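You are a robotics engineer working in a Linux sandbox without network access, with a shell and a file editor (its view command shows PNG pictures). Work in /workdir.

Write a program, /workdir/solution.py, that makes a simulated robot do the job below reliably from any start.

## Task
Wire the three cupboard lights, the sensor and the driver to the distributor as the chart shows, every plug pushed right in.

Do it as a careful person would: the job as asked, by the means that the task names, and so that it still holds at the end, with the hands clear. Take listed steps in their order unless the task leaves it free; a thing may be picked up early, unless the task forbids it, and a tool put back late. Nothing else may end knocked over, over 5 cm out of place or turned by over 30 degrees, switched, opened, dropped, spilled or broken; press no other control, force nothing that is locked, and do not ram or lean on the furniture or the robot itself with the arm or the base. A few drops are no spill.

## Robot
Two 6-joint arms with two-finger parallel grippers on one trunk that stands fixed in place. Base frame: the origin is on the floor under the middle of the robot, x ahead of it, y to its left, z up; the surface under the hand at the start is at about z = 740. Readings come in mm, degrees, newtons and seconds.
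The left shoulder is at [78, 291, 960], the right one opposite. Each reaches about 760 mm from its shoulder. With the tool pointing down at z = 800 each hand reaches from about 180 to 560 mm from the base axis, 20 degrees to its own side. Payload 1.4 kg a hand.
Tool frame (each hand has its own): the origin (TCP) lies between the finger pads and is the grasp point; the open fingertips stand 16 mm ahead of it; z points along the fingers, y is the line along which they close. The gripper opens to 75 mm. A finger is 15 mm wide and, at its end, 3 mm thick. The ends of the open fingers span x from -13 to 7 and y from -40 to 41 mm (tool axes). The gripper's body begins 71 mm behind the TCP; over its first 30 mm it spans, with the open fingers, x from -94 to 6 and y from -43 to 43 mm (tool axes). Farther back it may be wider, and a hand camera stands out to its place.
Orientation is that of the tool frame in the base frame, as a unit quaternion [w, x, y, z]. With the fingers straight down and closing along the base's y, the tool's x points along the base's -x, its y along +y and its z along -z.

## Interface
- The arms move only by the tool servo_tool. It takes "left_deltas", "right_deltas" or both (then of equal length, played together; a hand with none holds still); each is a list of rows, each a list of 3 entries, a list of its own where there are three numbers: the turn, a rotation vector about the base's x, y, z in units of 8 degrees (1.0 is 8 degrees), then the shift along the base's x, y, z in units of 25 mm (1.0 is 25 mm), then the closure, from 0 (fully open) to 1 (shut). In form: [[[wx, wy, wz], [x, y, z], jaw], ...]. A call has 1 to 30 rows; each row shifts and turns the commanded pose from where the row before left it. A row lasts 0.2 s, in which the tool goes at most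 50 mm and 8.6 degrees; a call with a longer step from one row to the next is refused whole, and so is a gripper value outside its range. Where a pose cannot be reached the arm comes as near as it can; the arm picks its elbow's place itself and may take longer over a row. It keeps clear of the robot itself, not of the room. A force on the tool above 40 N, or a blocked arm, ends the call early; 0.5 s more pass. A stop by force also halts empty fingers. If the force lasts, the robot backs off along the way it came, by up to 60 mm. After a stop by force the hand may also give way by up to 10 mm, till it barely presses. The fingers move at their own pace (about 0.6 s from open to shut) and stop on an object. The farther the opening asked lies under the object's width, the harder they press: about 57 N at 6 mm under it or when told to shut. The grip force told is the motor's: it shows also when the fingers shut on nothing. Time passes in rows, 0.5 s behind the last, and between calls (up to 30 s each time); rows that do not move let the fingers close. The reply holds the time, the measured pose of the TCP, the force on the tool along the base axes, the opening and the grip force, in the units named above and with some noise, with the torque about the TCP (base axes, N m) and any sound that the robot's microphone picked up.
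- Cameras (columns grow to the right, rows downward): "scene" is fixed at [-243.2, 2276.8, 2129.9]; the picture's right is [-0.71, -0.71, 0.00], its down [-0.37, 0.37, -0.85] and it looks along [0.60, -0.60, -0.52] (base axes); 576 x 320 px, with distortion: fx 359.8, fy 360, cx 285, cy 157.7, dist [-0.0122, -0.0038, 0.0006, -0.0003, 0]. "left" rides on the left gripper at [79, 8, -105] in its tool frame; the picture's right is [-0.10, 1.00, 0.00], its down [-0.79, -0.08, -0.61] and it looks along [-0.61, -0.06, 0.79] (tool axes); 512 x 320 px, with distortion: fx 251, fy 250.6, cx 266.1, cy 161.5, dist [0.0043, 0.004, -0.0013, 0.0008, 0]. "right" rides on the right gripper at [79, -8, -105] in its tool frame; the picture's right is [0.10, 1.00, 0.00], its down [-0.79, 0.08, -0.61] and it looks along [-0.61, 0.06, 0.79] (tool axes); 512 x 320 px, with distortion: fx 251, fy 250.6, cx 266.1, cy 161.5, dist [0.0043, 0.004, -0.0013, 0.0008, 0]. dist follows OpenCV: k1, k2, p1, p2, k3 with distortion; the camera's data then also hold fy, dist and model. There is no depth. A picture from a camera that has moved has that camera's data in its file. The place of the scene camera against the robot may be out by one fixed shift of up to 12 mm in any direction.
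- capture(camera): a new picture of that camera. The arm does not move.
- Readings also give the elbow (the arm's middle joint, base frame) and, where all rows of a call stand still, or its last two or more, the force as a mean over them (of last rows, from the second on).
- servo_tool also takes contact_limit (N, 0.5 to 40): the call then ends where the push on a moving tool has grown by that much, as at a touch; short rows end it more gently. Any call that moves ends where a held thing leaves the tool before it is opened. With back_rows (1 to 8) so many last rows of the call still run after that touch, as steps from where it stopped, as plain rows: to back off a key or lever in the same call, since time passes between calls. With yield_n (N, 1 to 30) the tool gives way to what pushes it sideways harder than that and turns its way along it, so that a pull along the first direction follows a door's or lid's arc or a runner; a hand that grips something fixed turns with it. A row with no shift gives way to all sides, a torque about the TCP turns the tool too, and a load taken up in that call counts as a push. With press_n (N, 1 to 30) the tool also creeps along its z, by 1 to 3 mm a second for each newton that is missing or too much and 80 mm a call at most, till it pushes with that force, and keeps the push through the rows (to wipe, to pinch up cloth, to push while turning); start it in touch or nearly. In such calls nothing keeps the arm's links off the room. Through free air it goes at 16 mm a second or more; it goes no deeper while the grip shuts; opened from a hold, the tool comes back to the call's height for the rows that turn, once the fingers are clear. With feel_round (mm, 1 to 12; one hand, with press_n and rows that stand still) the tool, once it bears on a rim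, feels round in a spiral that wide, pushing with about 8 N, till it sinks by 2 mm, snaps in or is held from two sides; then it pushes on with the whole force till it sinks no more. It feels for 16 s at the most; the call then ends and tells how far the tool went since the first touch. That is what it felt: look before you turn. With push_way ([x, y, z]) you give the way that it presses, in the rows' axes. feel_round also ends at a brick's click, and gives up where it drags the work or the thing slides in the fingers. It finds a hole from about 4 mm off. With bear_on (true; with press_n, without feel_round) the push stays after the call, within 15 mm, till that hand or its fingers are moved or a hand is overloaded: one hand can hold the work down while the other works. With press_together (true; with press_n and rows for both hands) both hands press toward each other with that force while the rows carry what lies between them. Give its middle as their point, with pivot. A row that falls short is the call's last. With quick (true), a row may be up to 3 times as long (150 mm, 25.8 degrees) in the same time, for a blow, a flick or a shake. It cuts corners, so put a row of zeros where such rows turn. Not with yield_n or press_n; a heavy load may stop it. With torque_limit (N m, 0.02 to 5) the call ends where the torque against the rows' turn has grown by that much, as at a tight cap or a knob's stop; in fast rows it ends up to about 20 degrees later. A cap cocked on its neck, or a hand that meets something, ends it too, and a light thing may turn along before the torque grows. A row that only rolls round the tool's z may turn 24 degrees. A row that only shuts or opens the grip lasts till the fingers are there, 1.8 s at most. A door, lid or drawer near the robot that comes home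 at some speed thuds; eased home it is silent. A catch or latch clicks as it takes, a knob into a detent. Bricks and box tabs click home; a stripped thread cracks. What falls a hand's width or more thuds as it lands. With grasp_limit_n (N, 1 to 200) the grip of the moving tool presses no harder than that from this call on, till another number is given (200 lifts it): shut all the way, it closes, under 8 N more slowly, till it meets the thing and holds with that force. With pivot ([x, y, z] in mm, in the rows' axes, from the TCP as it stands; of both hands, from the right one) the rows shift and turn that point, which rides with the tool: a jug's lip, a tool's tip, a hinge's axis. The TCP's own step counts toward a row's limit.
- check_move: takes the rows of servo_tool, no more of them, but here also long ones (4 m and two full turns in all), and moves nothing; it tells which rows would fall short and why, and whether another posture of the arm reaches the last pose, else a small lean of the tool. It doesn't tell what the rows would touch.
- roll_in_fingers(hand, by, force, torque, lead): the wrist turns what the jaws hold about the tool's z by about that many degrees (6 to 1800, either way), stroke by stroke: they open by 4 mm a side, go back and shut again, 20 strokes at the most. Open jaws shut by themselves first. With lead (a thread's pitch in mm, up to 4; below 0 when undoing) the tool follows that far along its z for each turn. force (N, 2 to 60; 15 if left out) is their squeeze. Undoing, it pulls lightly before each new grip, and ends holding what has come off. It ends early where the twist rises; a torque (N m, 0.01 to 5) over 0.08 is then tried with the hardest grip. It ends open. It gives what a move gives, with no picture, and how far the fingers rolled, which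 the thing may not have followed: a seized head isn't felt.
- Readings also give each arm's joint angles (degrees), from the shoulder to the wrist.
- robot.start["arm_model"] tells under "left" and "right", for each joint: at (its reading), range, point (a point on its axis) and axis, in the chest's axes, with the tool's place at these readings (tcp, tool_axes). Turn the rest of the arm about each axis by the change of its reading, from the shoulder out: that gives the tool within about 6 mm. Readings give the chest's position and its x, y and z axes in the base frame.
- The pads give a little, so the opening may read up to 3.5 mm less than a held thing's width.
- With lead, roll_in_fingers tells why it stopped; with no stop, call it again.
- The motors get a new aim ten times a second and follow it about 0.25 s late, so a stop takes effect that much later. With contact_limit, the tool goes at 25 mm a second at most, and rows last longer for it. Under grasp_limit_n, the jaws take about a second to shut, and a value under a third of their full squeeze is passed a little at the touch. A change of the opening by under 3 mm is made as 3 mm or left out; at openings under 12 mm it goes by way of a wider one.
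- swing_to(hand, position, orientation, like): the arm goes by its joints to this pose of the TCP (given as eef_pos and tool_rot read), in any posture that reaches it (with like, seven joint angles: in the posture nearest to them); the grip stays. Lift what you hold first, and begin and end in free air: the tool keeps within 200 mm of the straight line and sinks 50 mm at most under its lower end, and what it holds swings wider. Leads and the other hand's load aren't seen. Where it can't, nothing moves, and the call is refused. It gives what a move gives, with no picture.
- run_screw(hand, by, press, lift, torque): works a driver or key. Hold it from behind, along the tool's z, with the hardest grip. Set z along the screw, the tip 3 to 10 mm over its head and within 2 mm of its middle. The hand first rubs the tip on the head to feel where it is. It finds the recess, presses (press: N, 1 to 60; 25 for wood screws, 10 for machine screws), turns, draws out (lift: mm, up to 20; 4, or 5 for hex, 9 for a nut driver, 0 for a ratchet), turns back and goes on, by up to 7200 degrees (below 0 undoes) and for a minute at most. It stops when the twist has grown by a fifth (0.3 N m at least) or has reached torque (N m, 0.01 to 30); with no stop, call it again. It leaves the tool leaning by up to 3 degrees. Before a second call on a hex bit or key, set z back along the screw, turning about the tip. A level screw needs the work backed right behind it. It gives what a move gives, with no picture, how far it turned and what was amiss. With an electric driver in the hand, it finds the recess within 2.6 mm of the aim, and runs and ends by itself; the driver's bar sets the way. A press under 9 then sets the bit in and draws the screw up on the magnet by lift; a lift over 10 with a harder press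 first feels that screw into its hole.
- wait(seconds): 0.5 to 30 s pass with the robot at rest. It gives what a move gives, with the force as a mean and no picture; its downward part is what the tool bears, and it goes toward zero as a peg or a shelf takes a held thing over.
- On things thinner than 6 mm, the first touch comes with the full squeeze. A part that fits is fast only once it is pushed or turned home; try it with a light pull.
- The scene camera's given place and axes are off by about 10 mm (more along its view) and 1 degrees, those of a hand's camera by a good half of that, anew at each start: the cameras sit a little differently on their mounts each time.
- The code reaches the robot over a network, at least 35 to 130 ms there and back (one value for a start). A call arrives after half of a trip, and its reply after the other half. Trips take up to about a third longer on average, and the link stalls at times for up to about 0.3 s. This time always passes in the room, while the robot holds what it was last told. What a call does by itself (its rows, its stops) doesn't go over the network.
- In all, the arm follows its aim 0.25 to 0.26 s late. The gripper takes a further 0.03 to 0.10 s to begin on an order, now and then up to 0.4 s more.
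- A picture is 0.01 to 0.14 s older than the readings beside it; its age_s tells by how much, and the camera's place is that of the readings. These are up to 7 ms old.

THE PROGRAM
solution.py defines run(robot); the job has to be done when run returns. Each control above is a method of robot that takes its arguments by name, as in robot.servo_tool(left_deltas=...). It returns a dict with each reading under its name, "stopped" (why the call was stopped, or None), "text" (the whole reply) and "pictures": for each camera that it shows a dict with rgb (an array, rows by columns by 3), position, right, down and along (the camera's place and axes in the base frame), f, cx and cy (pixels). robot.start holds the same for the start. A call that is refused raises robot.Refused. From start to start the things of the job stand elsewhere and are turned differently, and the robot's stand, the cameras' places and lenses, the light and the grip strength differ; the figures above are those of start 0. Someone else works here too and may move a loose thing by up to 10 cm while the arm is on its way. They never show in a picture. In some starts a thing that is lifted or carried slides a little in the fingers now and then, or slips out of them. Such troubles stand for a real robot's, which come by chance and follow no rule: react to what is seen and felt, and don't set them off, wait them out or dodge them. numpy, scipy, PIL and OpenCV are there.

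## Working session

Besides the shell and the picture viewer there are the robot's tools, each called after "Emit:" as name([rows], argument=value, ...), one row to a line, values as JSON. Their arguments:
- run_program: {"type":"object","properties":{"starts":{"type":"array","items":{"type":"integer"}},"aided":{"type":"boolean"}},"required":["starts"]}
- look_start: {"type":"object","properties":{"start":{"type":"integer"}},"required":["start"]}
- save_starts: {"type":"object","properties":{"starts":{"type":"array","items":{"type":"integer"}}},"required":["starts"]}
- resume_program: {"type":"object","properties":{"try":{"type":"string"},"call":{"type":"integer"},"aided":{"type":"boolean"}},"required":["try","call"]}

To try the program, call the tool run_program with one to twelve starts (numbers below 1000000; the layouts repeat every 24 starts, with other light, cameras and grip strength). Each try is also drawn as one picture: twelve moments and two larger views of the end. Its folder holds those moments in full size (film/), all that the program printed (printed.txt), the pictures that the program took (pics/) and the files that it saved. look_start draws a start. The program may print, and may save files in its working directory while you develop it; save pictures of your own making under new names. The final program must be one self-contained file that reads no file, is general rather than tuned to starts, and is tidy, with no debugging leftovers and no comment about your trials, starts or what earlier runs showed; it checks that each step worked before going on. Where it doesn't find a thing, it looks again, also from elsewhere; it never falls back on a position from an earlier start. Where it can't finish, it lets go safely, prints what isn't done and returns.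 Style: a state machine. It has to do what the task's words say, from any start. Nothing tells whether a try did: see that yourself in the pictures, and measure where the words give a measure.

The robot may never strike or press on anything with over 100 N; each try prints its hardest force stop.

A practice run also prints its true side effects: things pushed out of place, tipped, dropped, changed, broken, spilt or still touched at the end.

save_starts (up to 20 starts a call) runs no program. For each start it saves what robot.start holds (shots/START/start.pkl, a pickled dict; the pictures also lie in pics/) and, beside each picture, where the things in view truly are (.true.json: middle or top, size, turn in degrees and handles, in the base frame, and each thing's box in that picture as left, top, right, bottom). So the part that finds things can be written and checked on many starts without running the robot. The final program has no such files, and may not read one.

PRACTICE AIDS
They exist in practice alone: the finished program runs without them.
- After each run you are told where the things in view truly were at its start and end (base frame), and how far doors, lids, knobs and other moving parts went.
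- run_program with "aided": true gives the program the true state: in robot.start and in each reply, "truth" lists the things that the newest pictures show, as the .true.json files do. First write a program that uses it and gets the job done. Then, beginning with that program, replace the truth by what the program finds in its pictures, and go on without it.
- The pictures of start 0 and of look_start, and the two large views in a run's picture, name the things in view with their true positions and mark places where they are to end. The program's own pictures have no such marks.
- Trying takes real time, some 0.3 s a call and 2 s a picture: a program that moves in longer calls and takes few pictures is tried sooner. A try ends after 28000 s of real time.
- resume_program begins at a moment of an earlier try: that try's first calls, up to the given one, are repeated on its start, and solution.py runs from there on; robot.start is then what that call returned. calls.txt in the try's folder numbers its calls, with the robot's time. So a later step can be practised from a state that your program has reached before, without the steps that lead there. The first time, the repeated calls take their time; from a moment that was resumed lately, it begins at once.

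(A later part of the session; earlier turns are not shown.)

```bash
cd /workdir; cat src/z_job.py
```

```text
# ----------------------------------------------------------------------------------------------------------------
# The job
# ----------------------------------------------------------------------------------------------------------------

# Hand poses for the first look round, as (x, y on the arm's own side, z, heading to that side, tilt).
OVERVIEW = ((300, 330, 960, 0, -5), (330, 150, 980, 0, 10), (370, 220, 950, 0, 28), (380, 20, 950, -20, 22),
            (290, 60, 920, -30, 0))
SOCKETS = (*LAMPS, *TERMINALS.values())
LIFT, CARRY = 24.0, 52.0
FLEX = 0.35  # mm that the hand seems to advance for each newton that it pushes with
# How to try the pin, as (left, up) from the socket and a pitch; one that misses slides down the face.
PROBES = ((0.0, 0.8, 0.0), (0.0, 3.8, 0.0), (0.0, 1.5, 0.0), (2.2, 2.5, 0.0), (-2.2, 2.5, 0.0), (0.0, 1.5, 6.0),
          (0.0, 1.5, -6.0), (0.0, -2.0, 0.0), (0.0, 2.5, 0.0), (0.0, 6.0, 3.0))
# Each push as (N, pitch, yaw): the hand rocks by these angles, and holds less hard, so that a canted pin straightens.
PUSHES = ((4, 0, 0), (7, 0, 0), (10, 3, 0), (13, 4, 0), (16, 5, 0), (16, 4, 2), (19, 4, -2), (22, 5, 0), (25, 3, 0))
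STEADY_PUSH, PUSHING_GRIP, FULL_GRIP = 10.0, 27.0, 200.0  # N; harder pushes come as pulses
PULLS = (0.0, 5.0, 9.0, 13.0)
SEATED = 4.5  # a plug that is seen farther out of its socket than this is pushed again
SURE_PAIRING = 25.0
DETOUR = 5.0  # a direct plan that costs more than this is weighed against laying the plug down first
MOST_SETBACKS, MOST_RESEATS, MOST_STATES = 8, 4, 700


class State(enum.Enum):
    SURVEY = "find the board and calibrate the arms"
    CHART = "read the chart"
    SCAN = "find the loose plugs"
    CHOOSE = "choose the next plug"
    INSPECT = "look closely at the plug"
    DRAW = "draw the plug away from the board"
    PICK = "pick up the plug"
    LAY = "lay the plug down"
    GAUGE = "see how the plug sits in the fingers"
    INSERT = "plug it in"
    VERIFY = "check the sockets"
    RESEAT = "push a plug home again"
    RECOVER = "let go and get clear"
    FINISH = "withdraw"
    DONE = "done"


class Job:
    """The state machine: each state's method does its step, checks it and returns the next state."""

    def __init__(self, robot):
        self.rig = Rig(robot)
        self.arms = self.rig.arms
        self.views = [View(robot.start["pictures"][arm.hand], arm) for arm in self.arms]
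        self.board = self.wiring = self.table = None
        self.step = self.end = self.plan = self.grip = self.held = None
        self.is_due, self.opening = False, OPEN_GAP
        self.setbacks = self.doubts = 0

    def run(self, state=State.SURVEY):
        for count in itertools.count():
            note("==", state.name)  #DBG
            try:
                state = getattr(self, state.name.lower())()
            except Trouble as trouble:
                print(f"Could not {state.value}: {trouble}.")
                note("TROUBLE", state.name, trouble)  #DBG
                self.setbacks += 1
                state = (State.DONE if state is State.FINISH else State.FINISH if self.setbacks > MOST_SETBACKS + 2
                         else State.RECOVER)
            if state is State.DONE:
                return self.report()
            if state in (State.CHOOSE, State.VERIFY) and count > MOST_STATES:
                state = State.FINISH

    def report(self):
        if not self.wiring:
            print("Not done: nothing is wired.")
            return
        undone = [end.colour for end in self.wiring.ends if end.socket is None or not end.snapped]
        print(f"Not done: these plugs are not right in: {', '.join(undone)}." if undone else "Done: all nine plugs are in.")

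    # Looking

    def behold(self, ahead, left, height, swing, tilt, distance, arms=None):
        """A view of a place in the board's frame, by the arm on that side if it can, or None."""
        point = self.board.place(ahead, left, height)
        arms = arms or sorted(self.arms, key=lambda arm: -arm.side * point[1])
        return self.rig.behold(arms, point, self.board.heading + swing, tilt, distance)

    def vary(self, spread):
        """An offset that differs after each setback, so that a second look comes from elsewhere."""
        return spread * math.sin(2.4 * (self.setbacks + self.doubts))

    def look_round(self, arm):
        """Views of the table with open fingers, from which the camera's mount is found."""
        arm.set_gap(FULL_GAP)
        views = []
        for x, y, z, heading, tilt in OVERVIEW:
            self.rig.reach(arm, vec(x + self.vary(20.0), arm.side * (y + self.vary(40.0)), z),
                           tool_axes(arm.side * heading + self.vary(12.0), tilt))
            views.append(self.rig.look(arm))
        groups = [views] + [list(group) for group in itertools.combinations(views, 2)]
        if arm.eye is arm.told_eye and not any(find_mount(arm, group) for group in groups):
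            raise Trouble(f"the {arm.hand} fingertips do not stand out in the pictures")
        return views

    def survey(self):
        views = self.views[:2] + [view for arm in self.arms for view in self.look_round(arm)]
        survey = Survey(self.arms)
        for view in views:
            view.update()
            survey.add(view)
        survey.fit()
        self.board, likeness = Board.find(views)
        note("board", self.board.origin, self.board.heading, likeness)  #DBG
        if likeness < 0.4:
            raise Trouble("the board is not in sight")
        for arm in self.arms[::-1]:
            arm.set_gap(0.0)
            sights = [(-65, left, SOCKET_HEIGHT, 0, 30, 183) for left in (260, 130, 0, -100)]
            sights += [(-120, -50, TABLE, -85, 20, 235), (-100, 80, TABLE, -50, 20, 235), (-95, 285, TABLE, 45, 20, 235),
                       (-120, 380, TABLE, 80, 20, 235), (-190, 300, TABLE, 0, 0, 235), (-150, 80, TABLE, 0, 0, 235)]
            for ahead, left, height, swing, tilt, distance in sights:
                view = self.behold(ahead, 30.0 + arm.side * left, height, arm.side * swing, tilt, distance, [arm])
                if view:
                    views.append(view)
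                    survey.add(view)
        agreeing = survey.fit()
        sighted = self.board.refine(views, SOCKETS)
        note("survey", agreeing, sighted, *[arm.model for arm in self.arms])  #DBG
        if min(agreeing) < 150 or sighted < 8:
            raise Trouble("too few marks and sockets are seen")
        self.views = views
        return State.CHART

    def chart(self):
        readings = []
        for arm in self.arms:
            arm.set_gap(FULL_GAP)
        for left, swing, tilt, distance in ((220, 0, 52, 450), (205, 10, 58, 400), (240, -10, 55, 420), (220, 20, 50, 470)):
            view = self.behold(195.0, left + self.vary(40.0), TABLE + 110.0, swing + self.vary(8.0), tilt, distance)
            reading = view and read_chart(view, self.board, self.views)
            note("chart", reading)  #DBG
            if reading and reading in readings:
                self.wiring = Wiring(self.board, reading)
                return State.SCAN
            readings.append(reading)
        raise Trouble("no two readings agree")

    def scan(self):
        spots = [(-65, 370), (-180, 370), (-180, 160), (-65, 160), (-65, -50), (-180, -50), (-180, -260), (-65, -260)]
        for arm in self.arms:
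            arm.set_gap(0.0)
        views = [self.behold(ahead + self.vary(15.0), left + self.vary(35.0), TABLE, self.vary(15.0), 0.0, 235.0)
                 for ahead, left in (spots[::-1] if self.arms[0] in self.rig.parked else spots)]
        self.table = Scan([view for view in views if view], self.board)
        self.wiring.update(self.table, lambda end: self.way_out(end) == math.inf)
        return State.CHOOSE

    # Deciding

    def choose(self):
        if not self.wiring.loose():
            return State.VERIFY
        steps, margin = self.wiring.steps()
        note("margin", margin, self.wiring.misfit[np.triu_indices(6, 1)].round())  #DBG
        if (margin < SURE_PAIRING or not all(step.end.in_sight for step in steps)) and self.doubts < 2:
            self.doubts += 1
            return State.SCAN
        self.step = next((step for step in steps if self.wiring.is_in_the_way(step, steps[0])), steps[0])
        self.end, self.is_due = self.step.end, self.step is steps[0]
        if not self.end.plug:
            raise Trouble(f"a {self.end.colour} plug is not in sight")
        self.make_plan()
        return State.INSPECT

    def planner(self, plug):
        end, board = self.end, self.board
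        loose = [other.plug for other in self.wiring.loose() if other is not end and other.in_sight]
        seated = [seat(board, other.colour, other.socket) for other in self.wiring.seated() if other is not end]
        return Planner(self.arms, board, plug, self.step.socket, loose, seated, end.failures, end.droop)

    def places(self, planner, stow):
        """Where the chosen plug could be laid down, given where the other end of its lead is."""
        other, arches = self.step.other, set(itertools.chain(*self.wiring.circuits)) - {self.step.socket}
        if other is None or other.socket is not None:
            return planner.places(self.table, self.board.place(-45.0, self.step.other_socket, TABLE), True, arches, stow)
        return planner.places(self.table, other.plug.place(-HALF_LENGTH - TAIL) if other.in_sight else None, False, arches, stow)

    def make_plan(self, sure=True):
        end, planner = self.end, self.planner(self.end.plug)
        self.plan = cheapest([planner.direct(end.plug)] if self.is_due and sure else [])
        if self.plan.cost > DETOUR:
            grips, drawing = list(planner.grips()), cheapest(planner.drawings())
            detour = planner.detour(grips, self.places(planner, stow=end.colour != WHITE and not self.is_due))
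            self.plan = detour if detour.cost + 1.0 < self.plan.cost else self.plan
            self.plan = drawing if not self.plan or drawing.cost < cheapest(grips).cost else self.plan
        if not self.plan:
            raise Trouble(f"no hand can take the {end.colour} plug")
        p, g = self.plan, self.plan.grip  #DBG
        note("plan", end.colour, self.board.local(end.plug.centre)[:2].round(), round(end.plug.heading), "to", self.step.socket, g.arm.hand, "cost", round(p.cost, 1), "z", g.tool[:, 2], "rev" * int(g.tool[1, 1] < 0), "DRAWING" * (g.hold is END_TO_END), "along", round(g.hold.along), "roll", p.lean[1], "goal", p.goal and (self.board.local(p.goal.centre)[:2].round().tolist(), round(p.goal.heading)))  #DBG

    def look_closely(self):
        """Renews the chosen plug's pose from a near view by the arm that is to handle it, if need be from the sides."""
        end, grip = self.end, self.plan.grip
        grip.arm.set_gap(OPEN_GAP)
        heading = heading_of(grip.pose(end.plug)[1][:, 1]) - 90.0
        for swing, tilt in ((0.0, 3.0), (55.0, 15.0), (-55.0, 15.0)):
            view = self.rig.behold([grip.arm], end.plug.centre, heading + swing, tilt, 205.0)
            near = [plug for plug in (Scan([view], self.board).plugs(end.colour, end.plug.centre, 45.0) if view else [])
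                    if plug.fit > 0.8 * LEAST_FIT[end.colour] and norm(plug.centre - end.plug.centre) < 30.0]
            note("inspect", [((p.centre - end.plug.centre) @ end.plug.axes, round(wrap(p.heading - end.plug.heading), 1), round(float(p.fit), 2), round(float(p.surety), 2)) for p in near])  #DBG
            if near:
                return end.see(min(near, key=lambda plug: norm(plug.centre - end.plug.centre) - 10.0 * plug.fit))
        raise Trouble(f"the {end.colour} plug is not where it was")

    def inspect(self):
        self.look_closely()
        self.make_plan(sure=self.end.plug.surety > 0.6 or self.end.handled > 2)
        return State.DRAW if self.plan.grip.hold is END_TO_END else State.PICK

    # Handling

    def close_on(self, gap=0.0):
        """Sets the open fingers about the chosen plug as planned, and closes them to this gap."""
        rig, grip, plug = self.rig, self.plan.grip, self.end.plug
        arm, (tcp, tool) = grip.arm, grip.pose(plug)
        self.end.failures[grip.hold] += 1
        self.opening = max(grip.hold.gap, OPEN_GAP)
        arm.set_gap(grip.hold.gap)
        rig.reach(arm, tcp + 19.0 * UP, tool)
        rig.move(arm, (tcp + 13.0 * UP, tool), speed=5.0)
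        rig.settle(arm, tcp + 13.0 * UP, tool, (1.8, 1.0, 2.5), plug.axes)
        rig.move(arm, (tcp, tool), speed=3.5)
        note("down", (arm.true_pose()[0] - tcp) @ plug.axes, arm.force)  #DBG
        if arm.true_pose()[0][2] < tcp[2] + 6.0 or arm.force[2] < 3.0:
            rig.settle(arm, tcp, tool, (3.0, 2.0, 0.9), plug.axes, nudges=3)
        if arm.true_pose()[0][2] > tcp[2] + 3.5:
            raise Trouble("something lies under the fingers")
        rig.grip(arm, gap)
        note("shut", (arm.true_pose()[0] - tcp) @ plug.axes, np.degrees(rotvec_of(arm.true_pose()[1] @ tool.T)), arm.gap, arm.force)  #DBG

    def take_hold(self):
        grip = self.plan.grip
        if not grip.is_holding():
            raise Trouble("the fingers did not close on the plug alone")
        self.grip = self.held = grip.closed(*grip.arm.true_pose(), self.end.plug)

    def draw(self):
        end, arm = self.end, self.plan.grip.arm
        self.close_on(2 * HALF_LENGTH - 4.0)
        at, rot = arm.true_pose()
        self.rig.tow(arm, (at + self.plan.goal.centre - end.plug.centre + 3.0 * UP, rot), speed=5.0)
        note("drawn", arm.gap, arm.force)  #DBG
        if arm.gap < 2 * HALF_LENGTH - 2.5:
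            raise Trouble("the fingers did not keep it")
        end.plug.centre = self.plan.goal.centre
        self.let_go(arm)
        return State.CHOOSE

    def pick(self):
        self.close_on()
        self.take_hold()
        self.lift()
        self.end.failures.clear()
        self.end.handled += 1
        return State.LAY if self.plan.goal else State.GAUGE

    def lift(self):
        """Raises the held plug, drawing it back from under whatever may lie on its nose and away from the board."""
        arm, plug = self.grip.arm, self.grip.below(self.end.plug)
        at, rot = arm.true_pose()
        shift = -18.0 * level(plug.heading)
        shift -= max(0.0, self.board.local(plug.centre + shift)[0] + 35.0) * self.board.axes[:, 0]
        shift *= arm.strain(at + shift + LIFT * UP, rot) < math.inf
        self.rig.tow(arm, (at + 0.2 * shift + 7.0 * UP, rot), (at + shift + LIFT * UP, rot), speed=9.0)
        self.grip.check()

    def put_down(self, grip, goal):
        arm = grip.arm
        tcp, tool = grip.pose(goal)
        at, rot = arm.true_pose()
        over = tcp + LIFT * UP - 25.0 * level(goal.heading)
        rise = min(norm(over - at) / 4.0, CARRY - LIFT) * UP
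        self.rig.tow(arm, (at + rise, rot), (over + rise, tool), (over, tool), speed=15.0)
        grip.check()
        self.rig.move(arm, (tcp + 6.0 * UP, tool), (tcp - 0.5 * UP, tool), speed=6.0)
        self.end.plug = grip.below(self.end.plug)
        self.let_go(arm)

    def let_go(self, arm):
        self.grip = None
        self.rig.grip(arm, max(arm.gap, self.opening))
        at, rot = arm.true_pose()
        if at[2] < CRUISE:
            self.rig.move(arm, (vec(at[:2], CRUISE), rot), speed=14.0)

    def lay(self):
        self.put_down(self.grip, self.plan.goal)
        return State.CHOOSE if self.is_due else State.SCAN

    # Plugging in

    def gauge(self):
        rig, end, grip = self.rig, self.end, self.grip
        toward = math.copysign(1.0, self.step.other_socket - self.step.socket)
        upright = 8.0 - math.degrees(math.atan2(grip.tool[0, 2], -grip.tool[2, 2]))
        poses = [grip.pose(seat(self.board, end.colour, self.step.socket + toward * left, SOCKET_HEIGHT + up, 95.0,
                                (upright + pitch, self.plan.lean[1])))
                 for pitch in (0.0, 12.0) for left, up in ((35, 20), (10, 10), (-15, 20), (-40, 10))]
        poses = [pose for pose in poses if grip.arm.strain(*pose) < math.inf][:2]
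        if not poses:
            raise Trouble("the hand cannot show it to its camera")
        at, rot = grip.arm.true_pose()
        views = []
        for way in ([(at + (CARRY - LIFT) * UP, rot), poses[0]], poses[-1:]):
            rig.tow(grip.arm, *way, speed=15.0)
            grip.check()
            views.append(rig.look(grip.arm))
        pitch, rise = sit_in_hand(views, self.board, grip, end.colour)
        self.held, end.droop = grip.tipped(pitch, rise), -pitch
        return State.INSERT

    def line_up(self, out, left=0.0, up=0.0):
        """The hand's pose with the held plug so far out of its socket, and so far off the socket's axis."""
        return self.held.pose(seat(self.board, self.end.colour, self.step.socket + left, SOCKET_HEIGHT + up, out, self.plan.lean))

    def insert(self):
        rig, end, arm, pin = self.rig, self.end, self.held.arm, PIN[self.end.colour]
        *probe, pitch = PROBES[end.misses % len(PROBES)]
        planner = self.planner(end.plug)
        self.plan = next(filter(None, (planner.way_in(self.held, pitch + skew) for skew in (0, -4, 4, -8, 8))), None)
        if not self.plan:
            raise Trouble("it sits askew in the fingers")
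        rig.tow(arm, self.line_up(60.0, 26.0 * arm.side, 24.0), self.line_up(32.0, 26.0 * arm.side, 16.0), speed=12.0)
        offset = self.socket_offset(rig.look(arm)) + probe
        rig.move(arm, self.line_up(pin + 18.0, offset[0], 12.0), self.line_up(pin + 10.0, *offset), speed=10.0)
        rig.move(arm, self.line_up(pin + 5.0, *offset), speed=3.0)
        rig.settle(arm, *self.line_up(pin + 5.0, *offset), (1.8, 0.5, 0.5), self.board.axes,
                   self.held.point(HALF_LENGTH + pin), nudges=8)
        self.held.check()
        note("probe", probe, self.plan.lean)  #DBG
        return self.drive_home(offset)

    def drive_home(self, offset):
        """Pushes the plug in and lets go of it if it snaps home or sticks; else draws it back for another try."""
        end = self.end
        if self.push(offset):
            end.snapped, end.reseats = True, 0
        if end.snapped or not self.draw_back():
            end.socket, end.step, self.doubts = self.step.socket, self.step, 0
            self.let_go(self.held.arm)
            return State.SCAN if end.snapped and self.wiring.loose() else State.VERIFY
        end.socket, end.misses = None, end.misses + 1
        if end.misses % 2 == 0:
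            raise Trouble("the plug does not go home")
        return State.GAUGE

    def way_left(self, offset, force=0.0):
        """How far the held plug seems to be from home, as (out, left, up), while the hand pushes with this force."""
        (at, rot), (tcp, tool) = self.held.arm.true_pose(), self.line_up(0.0, *offset)
        tip = self.held.point(HALF_LENGTH + PIN[self.end.colour])
        return (at + rot @ tip - tcp - tool @ tip) @ self.board.axes * [-1, 1, 1] + [FLEX * force, 0, 0]

    def socket_offset(self, view):
        """How far (left, up) the open sockets near the plug's own are seen from where they are reckoned to be."""
        filled = [end.socket for end in self.wiring.ends]
        near = [left for left in SOCKETS if left not in filled and abs(left - self.step.socket) < 100.0]
        sightings = self.board.sightings(view, near, 4.0)
        note("offsets", [(left, (seen - [left, SOCKET_HEIGHT]).round(1)) for left, seen in sightings])  #DBG
        weights = [1.0 / (1.0 + abs(left - self.step.socket) / 30.0) for left, _ in sightings]
        return sum((weight * (seen - [left, SOCKET_HEIGHT]) for weight, (left, seen) in zip(weights, sightings)),
                   np.zeros(2)) / (0.25 + sum(weights))

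    def push(self, offset):
        """Feeds the pin into the socket and pushes ever harder until the plug snaps home. Tells whether it did."""
        rig, arm = self.rig, self.held.arm
        tcp, tool = self.line_up(0.0, *offset)
        tip, ahead = self.held.point(HALF_LENGTH + PIN[self.end.colour]), self.board.axes[:, 0]
        rig.heard, steady, stopped = "", 1.5, None
        rig.squeeze(arm, PUSHING_GRIP)
        rig.move(arm, (tcp, tool), speed=2.0)
        for force, pitch, yaw in PUSHES:
            out, *aside = self.way_left(offset, 0.0 if stopped else steady)
            note("  push", steady, self.way_left(offset, 0.0 if stopped else steady), arm.force, rig.heard)  #DBG
            astray = out < -5.0 or norm(aside) > 6.5 or (out > 14.0 and force > STEADY_PUSH)
            if "snap" in rig.heard or astray or "force" in str(stopped):
                break
            note("  shove", force)  #DBG
            steady, rock = min(force, STEADY_PUSH), turn(self.board.axes @ np.radians([0.0, pitch, yaw]))
            peak, one_way, other_way = [rig.loaded(arm, spin @ tool, tip, force * ahead) for spin in (np.eye(3), rock, rock.T)]
            pulse = [peak, one_way, peak, other_way, peak] if pitch else []
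            stopped = rig.ramp(arm, *pulse, *[rig.loaded(arm, tool, tip, steady * ahead)] * 2)
        rig.ramp(arm, rig.loaded(arm, tool, tip, 0.0 * ahead), pace=4.0)
        rig.squeeze(arm, FULL_GRIP)
        note("  eased", self.way_left(offset), arm.force, arm.gap, rig.heard)  #DBG
        return "snap" in rig.heard

    def draw_back(self):
        """Pulls the held plug back from its socket, harder if it sticks. Tells whether it came."""
        rig, arm, back = self.rig, self.held.arm, -self.board.axes[:, 0]
        (at, rot), tool, tip = arm.true_pose(), self.line_up(0.0)[1], self.held.point(HALF_LENGTH)
        start = at + rot @ tip
        rig.move(arm, (at + 20.0 * back, rot), speed=4.0)
        for force in PULLS:
            if force:
                rig.ramp(arm, *[rig.loaded(arm, tool, tip, force * back)] * 2)
            at, rot = arm.true_pose()
            note("  pull", force, (at + rot @ tip - start) @ self.board.axes, arm.force)  #DBG
            if (at + rot @ tip - start) @ back > 8.0 + FLEX * force:
                return True
        rig.ramp(arm, rig.loaded(arm, tool, tip, 0.0 * back), pace=4.0)
        return False

    def way_out(self, end):
        """How far a plug is seen to stand out of its socket; if it seems to, the middle one of three looks counts."""
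        outs = []
        for swing, tilt in ((0.0, 0.0), (25.0, -8.0), (-25.0, 4.0)):
            view = self.behold(-27.0, end.socket, SOCKET_HEIGHT, swing + self.vary(8.0), tilt, 180.0)
            outs += [sit_in_socket(view, self.board, end.colour, end.socket)] if view else []
            if outs and outs[0] <= SEATED:
                break
        return np.median(outs) if outs else 0.0

    def verify(self):
        for arm in self.arms:
            arm.set_gap(0.0)
        for end in sorted(self.wiring.seated(), key=lambda end: (end.snapped, -end.socket)):
            if end.reseats < (int(not self.wiring.loose()) if end.snapped else MOST_RESEATS):
                out = self.way_out(end)
                if out > SEATED or not end.snapped:
                    end.plug = seat(self.board, end.colour, end.socket, out=min(out, 8.0))
                    self.end, self.step = end, end.step
                    return State.RESEAT
        return State.SCAN if self.wiring.loose() else State.FINISH

    def reseat(self):
        end = self.end
        end.reseats, end.droop = end.reseats + 1, 0.0
        self.plan = cheapest(self.planner(end.plug).entries[BODY_HOLDS[0]])
        if not self.plan:
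            raise Trouble("no hand can reach it")
        end.plug.axes = frame(self.board.heading, *self.plan.lean)
        self.close_on()
        if self.plan.grip.arm.gap < 9.0:
            self.wiring.unseat(end)
        self.take_hold()
        return self.drive_home(np.zeros(2))

    # Ending

    def recover(self):
        grip, self.grip = self.grip, None
        if grip and grip.is_holding():
            self.lay_aside(grip)
        for arm in self.arms:
            if arm not in self.rig.parked:
                self.let_go(arm)
        if self.setbacks > MOST_SETBACKS:
            return State.FINISH
        return State.SCAN if self.wiring else State.CHART if len(self.views) > 2 else State.SURVEY

    def lay_aside(self, grip):
        """Draws the held plug back from the board and lays it on a clear spot, unless it lies on the table already."""
        at, rot = grip.arm.true_pose()
        if (at + rot @ grip.point(0.0))[2] > TABLE + 12.0:
            back = min(LAID + 5.0 - self.board.local(grip.below(self.end.plug).centre)[0], 0.0)
            self.rig.follow(grip.arm, self.rig.path(grip.arm, [(at + back * self.board.axes[:, 0], rot)], 5.0))
            grip.check()
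            planner = self.planner(grip.below(self.end.plug))
            self.put_down(grip, planner.detour([Plan(0.0, grip)], self.places(planner, stow=False)).goal or planner.plug)

    def finish(self):
        for arm in self.arms:
            self.rig.park(arm)
        return State.DONE


def run(robot):
    Job(robot).run()
```

```bash
cd /workdir; cat src/b_arm.py src/d_motion.py
```

```text
# ----------------------------------------------------------------------------------------------------------------
# The arm: kinematics, a model of how the hand truly lies, and motion
# ----------------------------------------------------------------------------------------------------------------

JOINTS = [0, 1, 3, 4, 5, 6]
# The model's unknowns: joint offsets, sag under gravity, turn and distance of the camera, shift and lean of the mount.
OFFSET, SAG, CAMERA_TURN, CAMERA_RANGE = slice(0, 6), slice(6, 10), slice(10, 13), 13
SHIFT, LEAN = slice(14, 17), slice(17, 19)
MODEL_MEAN = vec(0.0, 0.1, 0.25, np.zeros(3), 0.2, 0.0, 1.9, 3.4, np.zeros(3), 0.4, 0.0, 0.0, 0.3, 0.0, -0.95)
MODEL_SPREAD = vec(0.9, 0.4, 0.4, 2.0, 2.0, 2.5, 0.1, 0.15, 0.4, 0.8, 0.4, 0.4, 1.0, 1.1, [2.0] * 3, 0.2, 0.4)
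GEAR_PLAY = vec(0.18, 0.07, 0.0, 0.0, 0.05, 0.04)
SHOULDER_ROOM, FULL_GAP = 190.0, 75.0
STRAIGHT_ELBOW, SLOW_ELBOW = 32.0, 50.0  # the links do not follow the motor beyond the one, and trail it beyond the other
PLATFORM = vec(200.0, 0.0, 898.0)  # the hand's bulges, by the camera and the gripper's body, stay ahead of it or above
BULGES = np.array([(70.0, 0.0, -133.0), (-63.0, -29.0, -69.0), (-63.0, 29.0, -69.0)])


class Chain:
    """The kinematics of one arm, as its motors read it."""

    def __init__(self, start, hand):
        model = start["arm_model"][hand]
        chest, axes = vec(start["chest position"]), nearest_rotation(np.transpose(start["chest axes"]))
        self.at, self.range = vec(model["at"])[JOINTS], np.array(model["range"], float)[JOINTS]
        self.points = np.array(model["point"], float)[JOINTS] @ axes.T + chest
        self.axes = np.array(model["axis"], float)[JOINTS] @ axes.T
        self.axes /= norm(self.axes, 1)[:, None]
        self.tcp = axes @ vec(model["tcp"]) + chest
        self.tool = axes @ nearest_rotation(np.transpose(model["tool_axes"]))

    def forward(self, q):
        """The tool's place and axes, and a point on each joint's axis with that axis."""
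        rot, shift = np.eye(3), np.zeros(3)
        points, axes = np.empty((6, 3)), np.empty((6, 3))
        for j, angle in enumerate(np.radians(q - self.at)):
            points[j], axes[j] = rot @ self.points[j] + shift, rot @ self.axes[j]
            rot = rot @ turn(self.axes[j] * angle)
            shift = points[j] - rot @ self.points[j]
        return rot @ self.tcp + shift, rot @ self.tool, points, axes

    def guess(self, tcp, tool):
        """The first posture, swung toward this place and with the hand turned to these axes."""
        swing = wrap(heading_of(tcp - self.points[0]) - heading_of(self.tcp - self.points[0]))
        spin = heading_of(tool[:, 1]) - heading_of(self.tool[:, 1]) - swing
        return wrap(self.at + vec(swing, np.zeros(4), spin) * self.axes[:, 2])

    def inverse(self, tcp, tool, guess=None):
        """The joint angles nearest to guess for this pose, and by how much they miss it."""
        q, miss = self.guess(tcp, tool) if guess is None else vec(guess), np.inf
        for _ in range(40):
            at, rot, points, axes = self.forward(q)
            error = vec(tcp - at, 200.0 * rotvec_of(tool @ rot.T))
            miss, before = norm(error), miss
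            if miss < 0.02 or abs(before - miss) < 0.002 * miss:
                break
            jacobian = np.vstack([np.einsum("jab,jb->aj", skew(axes), at - points), 200.0 * axes.T])
            step = np.degrees(jacobian.T @ np.linalg.solve(jacobian @ jacobian.T + 25.0 * np.eye(6), error))
            q = np.clip(q + step * min(1.0, 20.0 / np.abs(step).max()), self.range[:, 0], self.range[:, 1])
        return q, miss

    def load(self, q):
        """The torque of gravity on each joint, in units of the hand's weight at 300 mm."""
        tcp, tool, points, axes = self.forward(q)
        masses = ((1, (points[1] + points[2]) / 2, 1.0), (2, (points[2] + points[3]) / 2, 0.8), (3, points[3], 0.4),
                  (5, tcp + tool @ [-15.0, 0.0, -110.0], 1.0))
        torque = np.zeros(6)
        for last, centre, mass in masses:
            arm = centre - points[:last + 1]
            torque[:last + 1] += mass * (axes[:last + 1, 1] * arm[:, 0] - axes[:last + 1, 0] * arm[:, 1])
        return torque / 300.0


class Arm:
    """What is known about one arm: its readings, the pose last commanded and the model of its errors."""

    def __init__(self, start, hand):
        self.hand, self.side = hand, 1.0 if hand == "left" else -1.0
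        self.chain = Chain(start, hand)
        self.model = MODEL_MEAN.copy()
        self.aim = None
        self.read(start)
        self.aim = self.q.copy()
        self.jaw = 0.0
        picture = start["pictures"][hand]
        tcp, tool = self.chain.forward(self.q)[:2]
        self.lens_axes = nearest_rotation(tool.T @ np.transpose([picture[k] for k in ("right", "down", "along")]))
        self.eye = self.told_eye = tool.T @ (vec(picture["position"]) - tcp)
        self.hand_margin = 22

    def read(self, reply):
        joints = vec(reply[self.hand + "_joint angles"])[JOINTS]
        tcp, tool = vec(reply[self.hand + "_eef_pos"]), from_quaternion(reply[self.hand + "_tool_rot"])
        at, rot, points, axes = self.chain.forward(joints)
        jacobian = np.vstack([np.einsum("jab,jb->aj", skew(axes), at - points) / 0.15, axes.T / 0.0012])
        error = vec((tcp - at) / 0.15, rotvec_of(tool @ rot.T) / 0.0012)
        self.q = joints + np.degrees(np.linalg.solve(jacobian.T @ jacobian + np.eye(6) / 0.0008 ** 2,
                                                     jacobian.T @ error))
        self.gap, self.force = float(reply[self.hand + "_finger_gap"]), vec(reply[self.hand + "_ft_force"])

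    def read_picture(self, picture):
        """Takes the posture from the camera's place, since the arm creeps on for a moment after a move."""
        tool = nearest_rotation(np.transpose([picture[k] for k in ("right", "down", "along")])) @ self.lens_axes.T
        self.q = self.chain.inverse(vec(picture["position"]) - tool @ self.told_eye, tool, self.q)[0]

    def set_gap(self, gap):
        """Sets the opening that the fingers take in the next move."""
        self.jaw = float(np.clip(1.0 - gap / FULL_GAP, 0.0, 1.0))

    def posture(self):
        return self.q - GEAR_PLAY * np.tanh(4.0 * (self.aim - self.q))

    def bend(self, q):
        """How far the links stand from the angles that their motors read."""
        return self.model[OFFSET] + vec(0.0, self.model[SAG], 0.0) * self.chain.load(q)

    def mount(self):
        """The turn and the shift that take the arm from where it is told to stand to where it does."""
        lean, foot = turn(np.radians(vec(self.model[LEAN], 0.0))), self.chain.points[0]
        return lean, foot - lean @ foot + self.model[SHIFT]

    def true_pose(self, q=None):
        q = self.posture() if q is None else q
        (tcp, tool), (lean, shift) = self.chain.forward(q + self.bend(q))[:2], self.mount()
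        return lean @ tcp + shift, lean @ tool

    def solve(self, tcp, tool, guess=None):
        """The motor angles that truly give this pose, and by how much they miss it."""
        lean, shift = self.mount()
        links, miss = self.chain.inverse((tcp - shift) @ lean, lean.T @ tool, guess)
        return links - self.bend(links - self.bend(links)), miss

    def evasion(self, q):
        """The shortest shift that takes the hand off the robot's own platform in this posture."""
        tcp, tool = self.chain.forward(q)[:2]
        depths = (PLATFORM - tcp - BULGES @ tool.T)[:, ::2]
        ahead, up = depths[(depths > 0.0).all(1)].max(0, initial=0.0)
        return vec(ahead, 0, 0) if ahead < up else vec(0, 0, up)

    def strain(self, tcp, tool):
        """A cost for a pose that grows near the joints' ends and as the arm stretches; infinite out of reach."""
        q, miss = self.solve(tcp, tool)
        spare = min((q - self.chain.range[:, 0]).min(), (self.chain.range[:, 1] - q).min(), q[2] - STRAIGHT_ELBOW)
        if miss > 0.5 or spare < 2.0 or self.evasion(q).any():
            return math.inf
        shoulder, wrist = self.chain.forward(q)[2][[0, 5]]
        if min(norm((tcp - shoulder)[:2]), norm((wrist - shoulder)[:2])) < SHOULDER_ROOM:
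            return math.inf
        return 5.0 / spare + max(SLOW_ELBOW + 10.0 - q[2], 0.0) / 20.0

    def camera(self):
        """The camera's place and axes in the tool frame; it is turned about the fingertips, which it sees."""
        spin, lever = turn(np.radians(self.model[CAMERA_TURN])), self.eye - FINGERTIP
        return FINGERTIP + spin @ lever * (1.0 + self.model[CAMERA_RANGE] / norm(lever)), spin @ self.lens_axes

    def camera_jacobian(self, view):
        """How the camera shifts (mm) and turns (radians) with each unknown of the model."""
        points, axes = self.chain.forward(view.posture + self.bend(view.posture))[2:]
        unit = math.radians(1.0)
        jacobian = np.zeros((6, len(self.model)))
        jacobian[:, OFFSET] = unit * np.hstack([np.cross(axes, view.eye - points), axes]).T
        jacobian[:, SAG] = jacobian[:, 1:5] * self.chain.load(view.posture)[1:5]
        lever = view.eye - view.tcp - view.tool @ FINGERTIP
        jacobian[:, CAMERA_TURN] = unit * np.hstack([np.cross(view.tool.T, lever), view.tool.T]).T
        jacobian[:3, CAMERA_RANGE] = lever / norm(lever)
        jacobian[:3, SHIFT] = np.eye(3)
        jacobian[:, LEAN] = unit * np.hstack([np.cross(np.eye(2, 3), view.eye - points[0]), np.eye(2, 3)]).T
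        return jacobian
# ----------------------------------------------------------------------------------------------------------------
# Motion: straight paths, and the joints' friction taken out by feed-forward and by closing the loop
# ----------------------------------------------------------------------------------------------------------------

FRICTION = vec(0.22, 0.65, 0.52, 0.45, 0.36, 0.33)
STICKINESS = vec(0.12, 0.17, 0.28, 0.22, 0.13, 0.15)
STIFFNESS = vec(80.0, 80.0, 80.0, 10.0, 10.0, 10.0)  # N m per radian
MOST_LAG = np.degrees(1.0 / STIFFNESS) + FRICTION  # a nudge leans on what it may touch with 1 N m at the most
MOST_ROWS, ROW_TURN, ELBOW_TURN = 30, 7.0, 3.0
CRUISE = TABLE + 90.0
SNAG = 14.0  # N
GAZE = vec(-0.39, 0.0, 0.92)  # in the tool frame: where the camera sees past the fingers


class Trouble(Exception):
    """A step did not work out."""


class Rig:
    """Moves the arms and takes their pictures."""

    def __init__(self, robot):
        self.robot = robot
        self.arms = [Arm(robot.start, hand) for hand in HANDS]
        self.parked, self.heard = set(), ""

    @staticmethod
    def rows_between(arm, start, end, shift, angle):
        """How many rows of so long a shift or so wide an angle lead from one posture to another."""
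        (a, a_tool), (b, b_tool) = arm.chain.forward(start)[:2], arm.chain.forward(end)[:2]
        return max(norm(b - a) / shift, math.degrees(norm(rotvec_of(b_tool @ a_tool.T))) / angle, 1e-6)

    def play(self, arm, aims, **limits):
        """Commands these motor angles, one to a row. Returns why the rows ended early, if they did."""
        steps = zip(np.vstack([arm.aim, aims]), aims)
        aims = [q for a, b in steps for q in np.linspace(a, b, 2 + int(self.rows_between(arm, a, b, 46.0, 8.2)))[1:]]
        for first in range(0, len(aims), MOST_ROWS):
            part = np.vstack([arm.aim, aims[first:first + MOST_ROWS]])
            poses = [arm.chain.forward(q)[:2] for q in part]
            rows = [[(np.degrees(rotvec_of(tool @ last_tool.T)) / 8.0).tolist(), ((tcp - last) / 25.0).tolist(), arm.jaw]
                    for (last, last_tool), (tcp, tool) in zip(poses, poses[1:])]
            try:
                reply = self.robot.servo_tool(**{arm.hand + "_deltas": rows}, **limits)
            except self.robot.Refused as refusal:
                raise Trouble(f"a move was refused: {refusal}") from refusal
            arm.aim = part[-1]
            for each in self.arms:
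                each.read(reply)
            self.heard += str(reply.get("heard") or "")
            stopped = reply["stopped"] or ("out of reach" if "out of reach" in reply["text"] else None)
            if stopped and "the measured one" in stopped:
                arm.aim = arm.q.copy()
            elif stopped:
                line = np.vstack([np.linspace(a, b, 20) for a, b in zip(part, part[1:])])
                arm.aim = line[norm(line - arm.q, 1).argmin()]
            if stopped:
                return stopped
        return None

    def path(self, arm, poses, speed):
        """Motor angles, a row apart, that lead on straight lines by way of these poses of the tool to the last one."""
        knots, rows = [arm.q], [0.0]
        for number, (tcp, tool) in enumerate(poses, 1):
            start, (goal, miss) = knots[-1], arm.solve(tcp, tool)
            if miss > (3.0 if number == len(poses) else 30.0):
                raise Trouble(f"the {arm.hand} hand cannot reach {np.round(tcp).tolist()}")
            origin = arm.true_pose(start)[0]
            for part in np.linspace(0, 1, 2 + int(norm(tcp - origin) / 25 + np.abs(goal - start).max() / 12))[1:]:
                q = start + part * (goal - start)
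                at, rot = origin + part * (tcp - origin), arm.true_pose(q)[1]
                straight, miss = arm.solve(at, rot, q)
                if part < 1.0 and arm.evasion(straight).any():
                    straight, miss = arm.solve(at + arm.evasion(straight), rot, q)
                knots.append(straight if miss < 1.0 else q)
                stretch = abs(min(knots[-1][2], SLOW_ELBOW) - min(knots[-2][2], SLOW_ELBOW))
                rows.append(rows[-1] + max(self.rows_between(arm, *knots[-2:], speed, ROW_TURN), stretch / ELBOW_TURN))
        pace = np.cumsum([0.5] + [1.0] * math.ceil(rows[-1] - 1.3) + [0.55, 0.25])
        return np.transpose([np.interp(pace / pace[-1] * rows[-1], rows, joint) for joint in np.transpose(knots)])

    def follow(self, arm, path, **limits):
        """Plays a path with each joint's aim ahead of it by that joint's friction."""
        way, aims = np.clip((arm.aim - arm.q) / FRICTION, -1, 1), []
        for before, q in zip(np.vstack([arm.q, path]), path):
            way = np.clip(way + (q - before) / 0.06, -1, 1)
            aims.append(q + FRICTION * way)
        stopped = self.play(arm, aims, **limits)
        if not stopped:
            drift = arm.aim - arm.q - FRICTION * way
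            arm.aim = arm.aim - drift * (0.2 if np.abs(drift).max() < 1.2 else 1.0)
        return stopped

    def move(self, arm, *poses, speed=38.0):
        """Goes through these poses of the tool, in free air."""
        stopped = self.follow(arm, self.path(arm, poses, speed))
        if stopped:
            raise Trouble(f"the {arm.hand} arm was stopped: {stopped}")

    def tow(self, arm, *poses, speed):
        """Goes through these poses among the leads, and back the way it came if one of them holds the hand."""
        path, done, halts = self.path(arm, poses, speed), 0, 0
        while self.follow(arm, path[done:], contact_limit=SNAG):
            reached = norm(path - arm.q, 1).argmin()
            done, halts = reached, halts + 1 if reached <= done + 1 else 1
            note("   halt", done, len(path), arm.force)  #DBG
            if halts > 1:
                self.follow(arm, path[done::-1])
                raise Trouble(f"a lead holds the {arm.hand} hand back")

    def settle(self, arm, tcp, tool, tolerance, axes, tip=FINGERTIP, nudges=10):
        """Nudges the joints that promise most until a point of the tool is in place, along the given axes."""
        scale = np.diag(1.0 / vec(tolerance)) @ axes.T
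        for attempt in range(nudges + 1):
            at, rot = arm.true_pose()
            points, joints = arm.chain.forward(arm.q)[2:]
            error = vec(scale @ (tcp + tool @ tip - at - rot @ tip), np.degrees(rotvec_of(tool @ rot.T)) / 2.5)
            note("   settle", attempt, error.round(1))  #DBG
            if norm(error) < 1.0 + 0.06 * attempt or attempt == nudges:
                return norm(error) < 2.0
            effect = np.vstack([scale @ np.radians(np.cross(joints, at + rot @ tip - points)).T, joints.T / 2.5])
            plans = []
            for used in itertools.product((0.0, 1.0), repeat=6):
                part = effect * used
                step = np.linalg.solve(part.T @ part + 0.05 * np.eye(6), part.T @ error)
                plans.append((3.0 * norm(error - part @ step) ** 2 + norm(part * STICKINESS) ** 2, step))
            step = min(plans[1:], key=lambda plan: plan[0])[1]
            way, lag = np.sign(step) * (np.abs(step) > 0.01), arm.aim - arm.q
            lag = np.where(way, way * np.maximum(0.8 * FRICTION, way * lag), np.clip(lag, -FRICTION / 2, FRICTION / 2))
            aim = arm.q + step + np.clip(lag, -MOST_LAG, MOST_LAG)
            if self.play(arm, np.linspace(arm.aim, aim, 3 + int(np.abs(step).max()))[1:]):
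                return False

    def loaded(self, arm, tool, tip, force):
        """The motor angles that hold a point of the tool where it is, in these axes and against this force."""
        at, rot = arm.true_pose()
        q = arm.solve(at + (rot - tool) @ tip, tool, arm.q)[0]
        at, rot, points, axes = arm.chain.forward(q)
        return q + np.degrees(np.cross(axes, (at + rot @ tip - points) / 1000.0) @ force / STIFFNESS)

    def ramp(self, arm, *aims, pace=2.5):
        """Leads the motors' aims evenly through these angles, by so many degrees a row at the most."""
        rows = [arm.aim]
        for aim in aims:
            rows += list(np.linspace(rows[-1], aim, 2 + int(np.abs(aim - rows[-1]).max() / pace))[1:])
        return self.play(arm, rows[1:])

    def grip(self, arm, gap):
        """Opens or shuts the fingers where they are."""
        arm.set_gap(gap)
        self.play(arm, [arm.aim] * 3)

    def squeeze(self, arm, force):
        self.play(arm, [arm.aim] * 2, grasp_limit_n=force)

    def travel(self, arm, tcp, tool):
        """Goes to a pose by way of the cruising height."""
        at, rot = arm.true_pose()
        over = vec(tcp[:2], max(tcp[2], CRUISE))
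        way = [(vec(at[:2], CRUISE), rot)] if at[2] < CRUISE - 10.0 else []
        self.parked.discard(arm)
        self.move(arm, *way, (over, tool))
        if tcp[2] < CRUISE:
            self.move(arm, (tcp, tool), speed=20.0)

    def park(self, arm):
        if arm not in self.parked:
            self.travel(arm, vec(230.0, 430.0 * arm.side, 1000.0), tool_axes(30.0 * arm.side))
            self.parked.add(arm)

    def reach(self, arm, tcp, tool):
        """Goes to a pose after the other arm has made room."""
        self.park(self.arms[1 - self.arms.index(arm)])
        self.travel(arm, tcp, tool)

    def look(self, arm):
        picture = self.robot.capture(camera=arm.hand)["pictures"][arm.hand]
        arm.read_picture(picture)
        return View(picture, arm)

    def behold(self, arms, point, heading, tilt, distance):
        """A view of a point from as near to this direction as one of the arms gets, or None."""
        options = []
        for swing, lean, (rank, arm) in itertools.product((0, -20, 20, -45, 45), (0, 12, -10, 25, 40), enumerate(arms)):
            tool = tool_axes(heading + swing, tilt + lean)
            tcp = point - tool @ (arm.eye + distance * GAZE)
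            options.append((math.hypot(swing, lean) / 20.0 + 0.4 * rank, arm, tcp, tool))
        best, least = None, math.inf
        for cost, arm, tcp, tool in sorted(options, key=lambda option: option[0]):
            if cost < least and tcp[2] > BOX_TOP + 25.0:
                cost += max(arm.strain(tcp, tool) - 1.0, 0.0)
                best, least = ((arm, tcp, tool), cost) if cost < least else (best, least)
        if best:
            self.reach(*best)
        return best and self.look(best[0])
```

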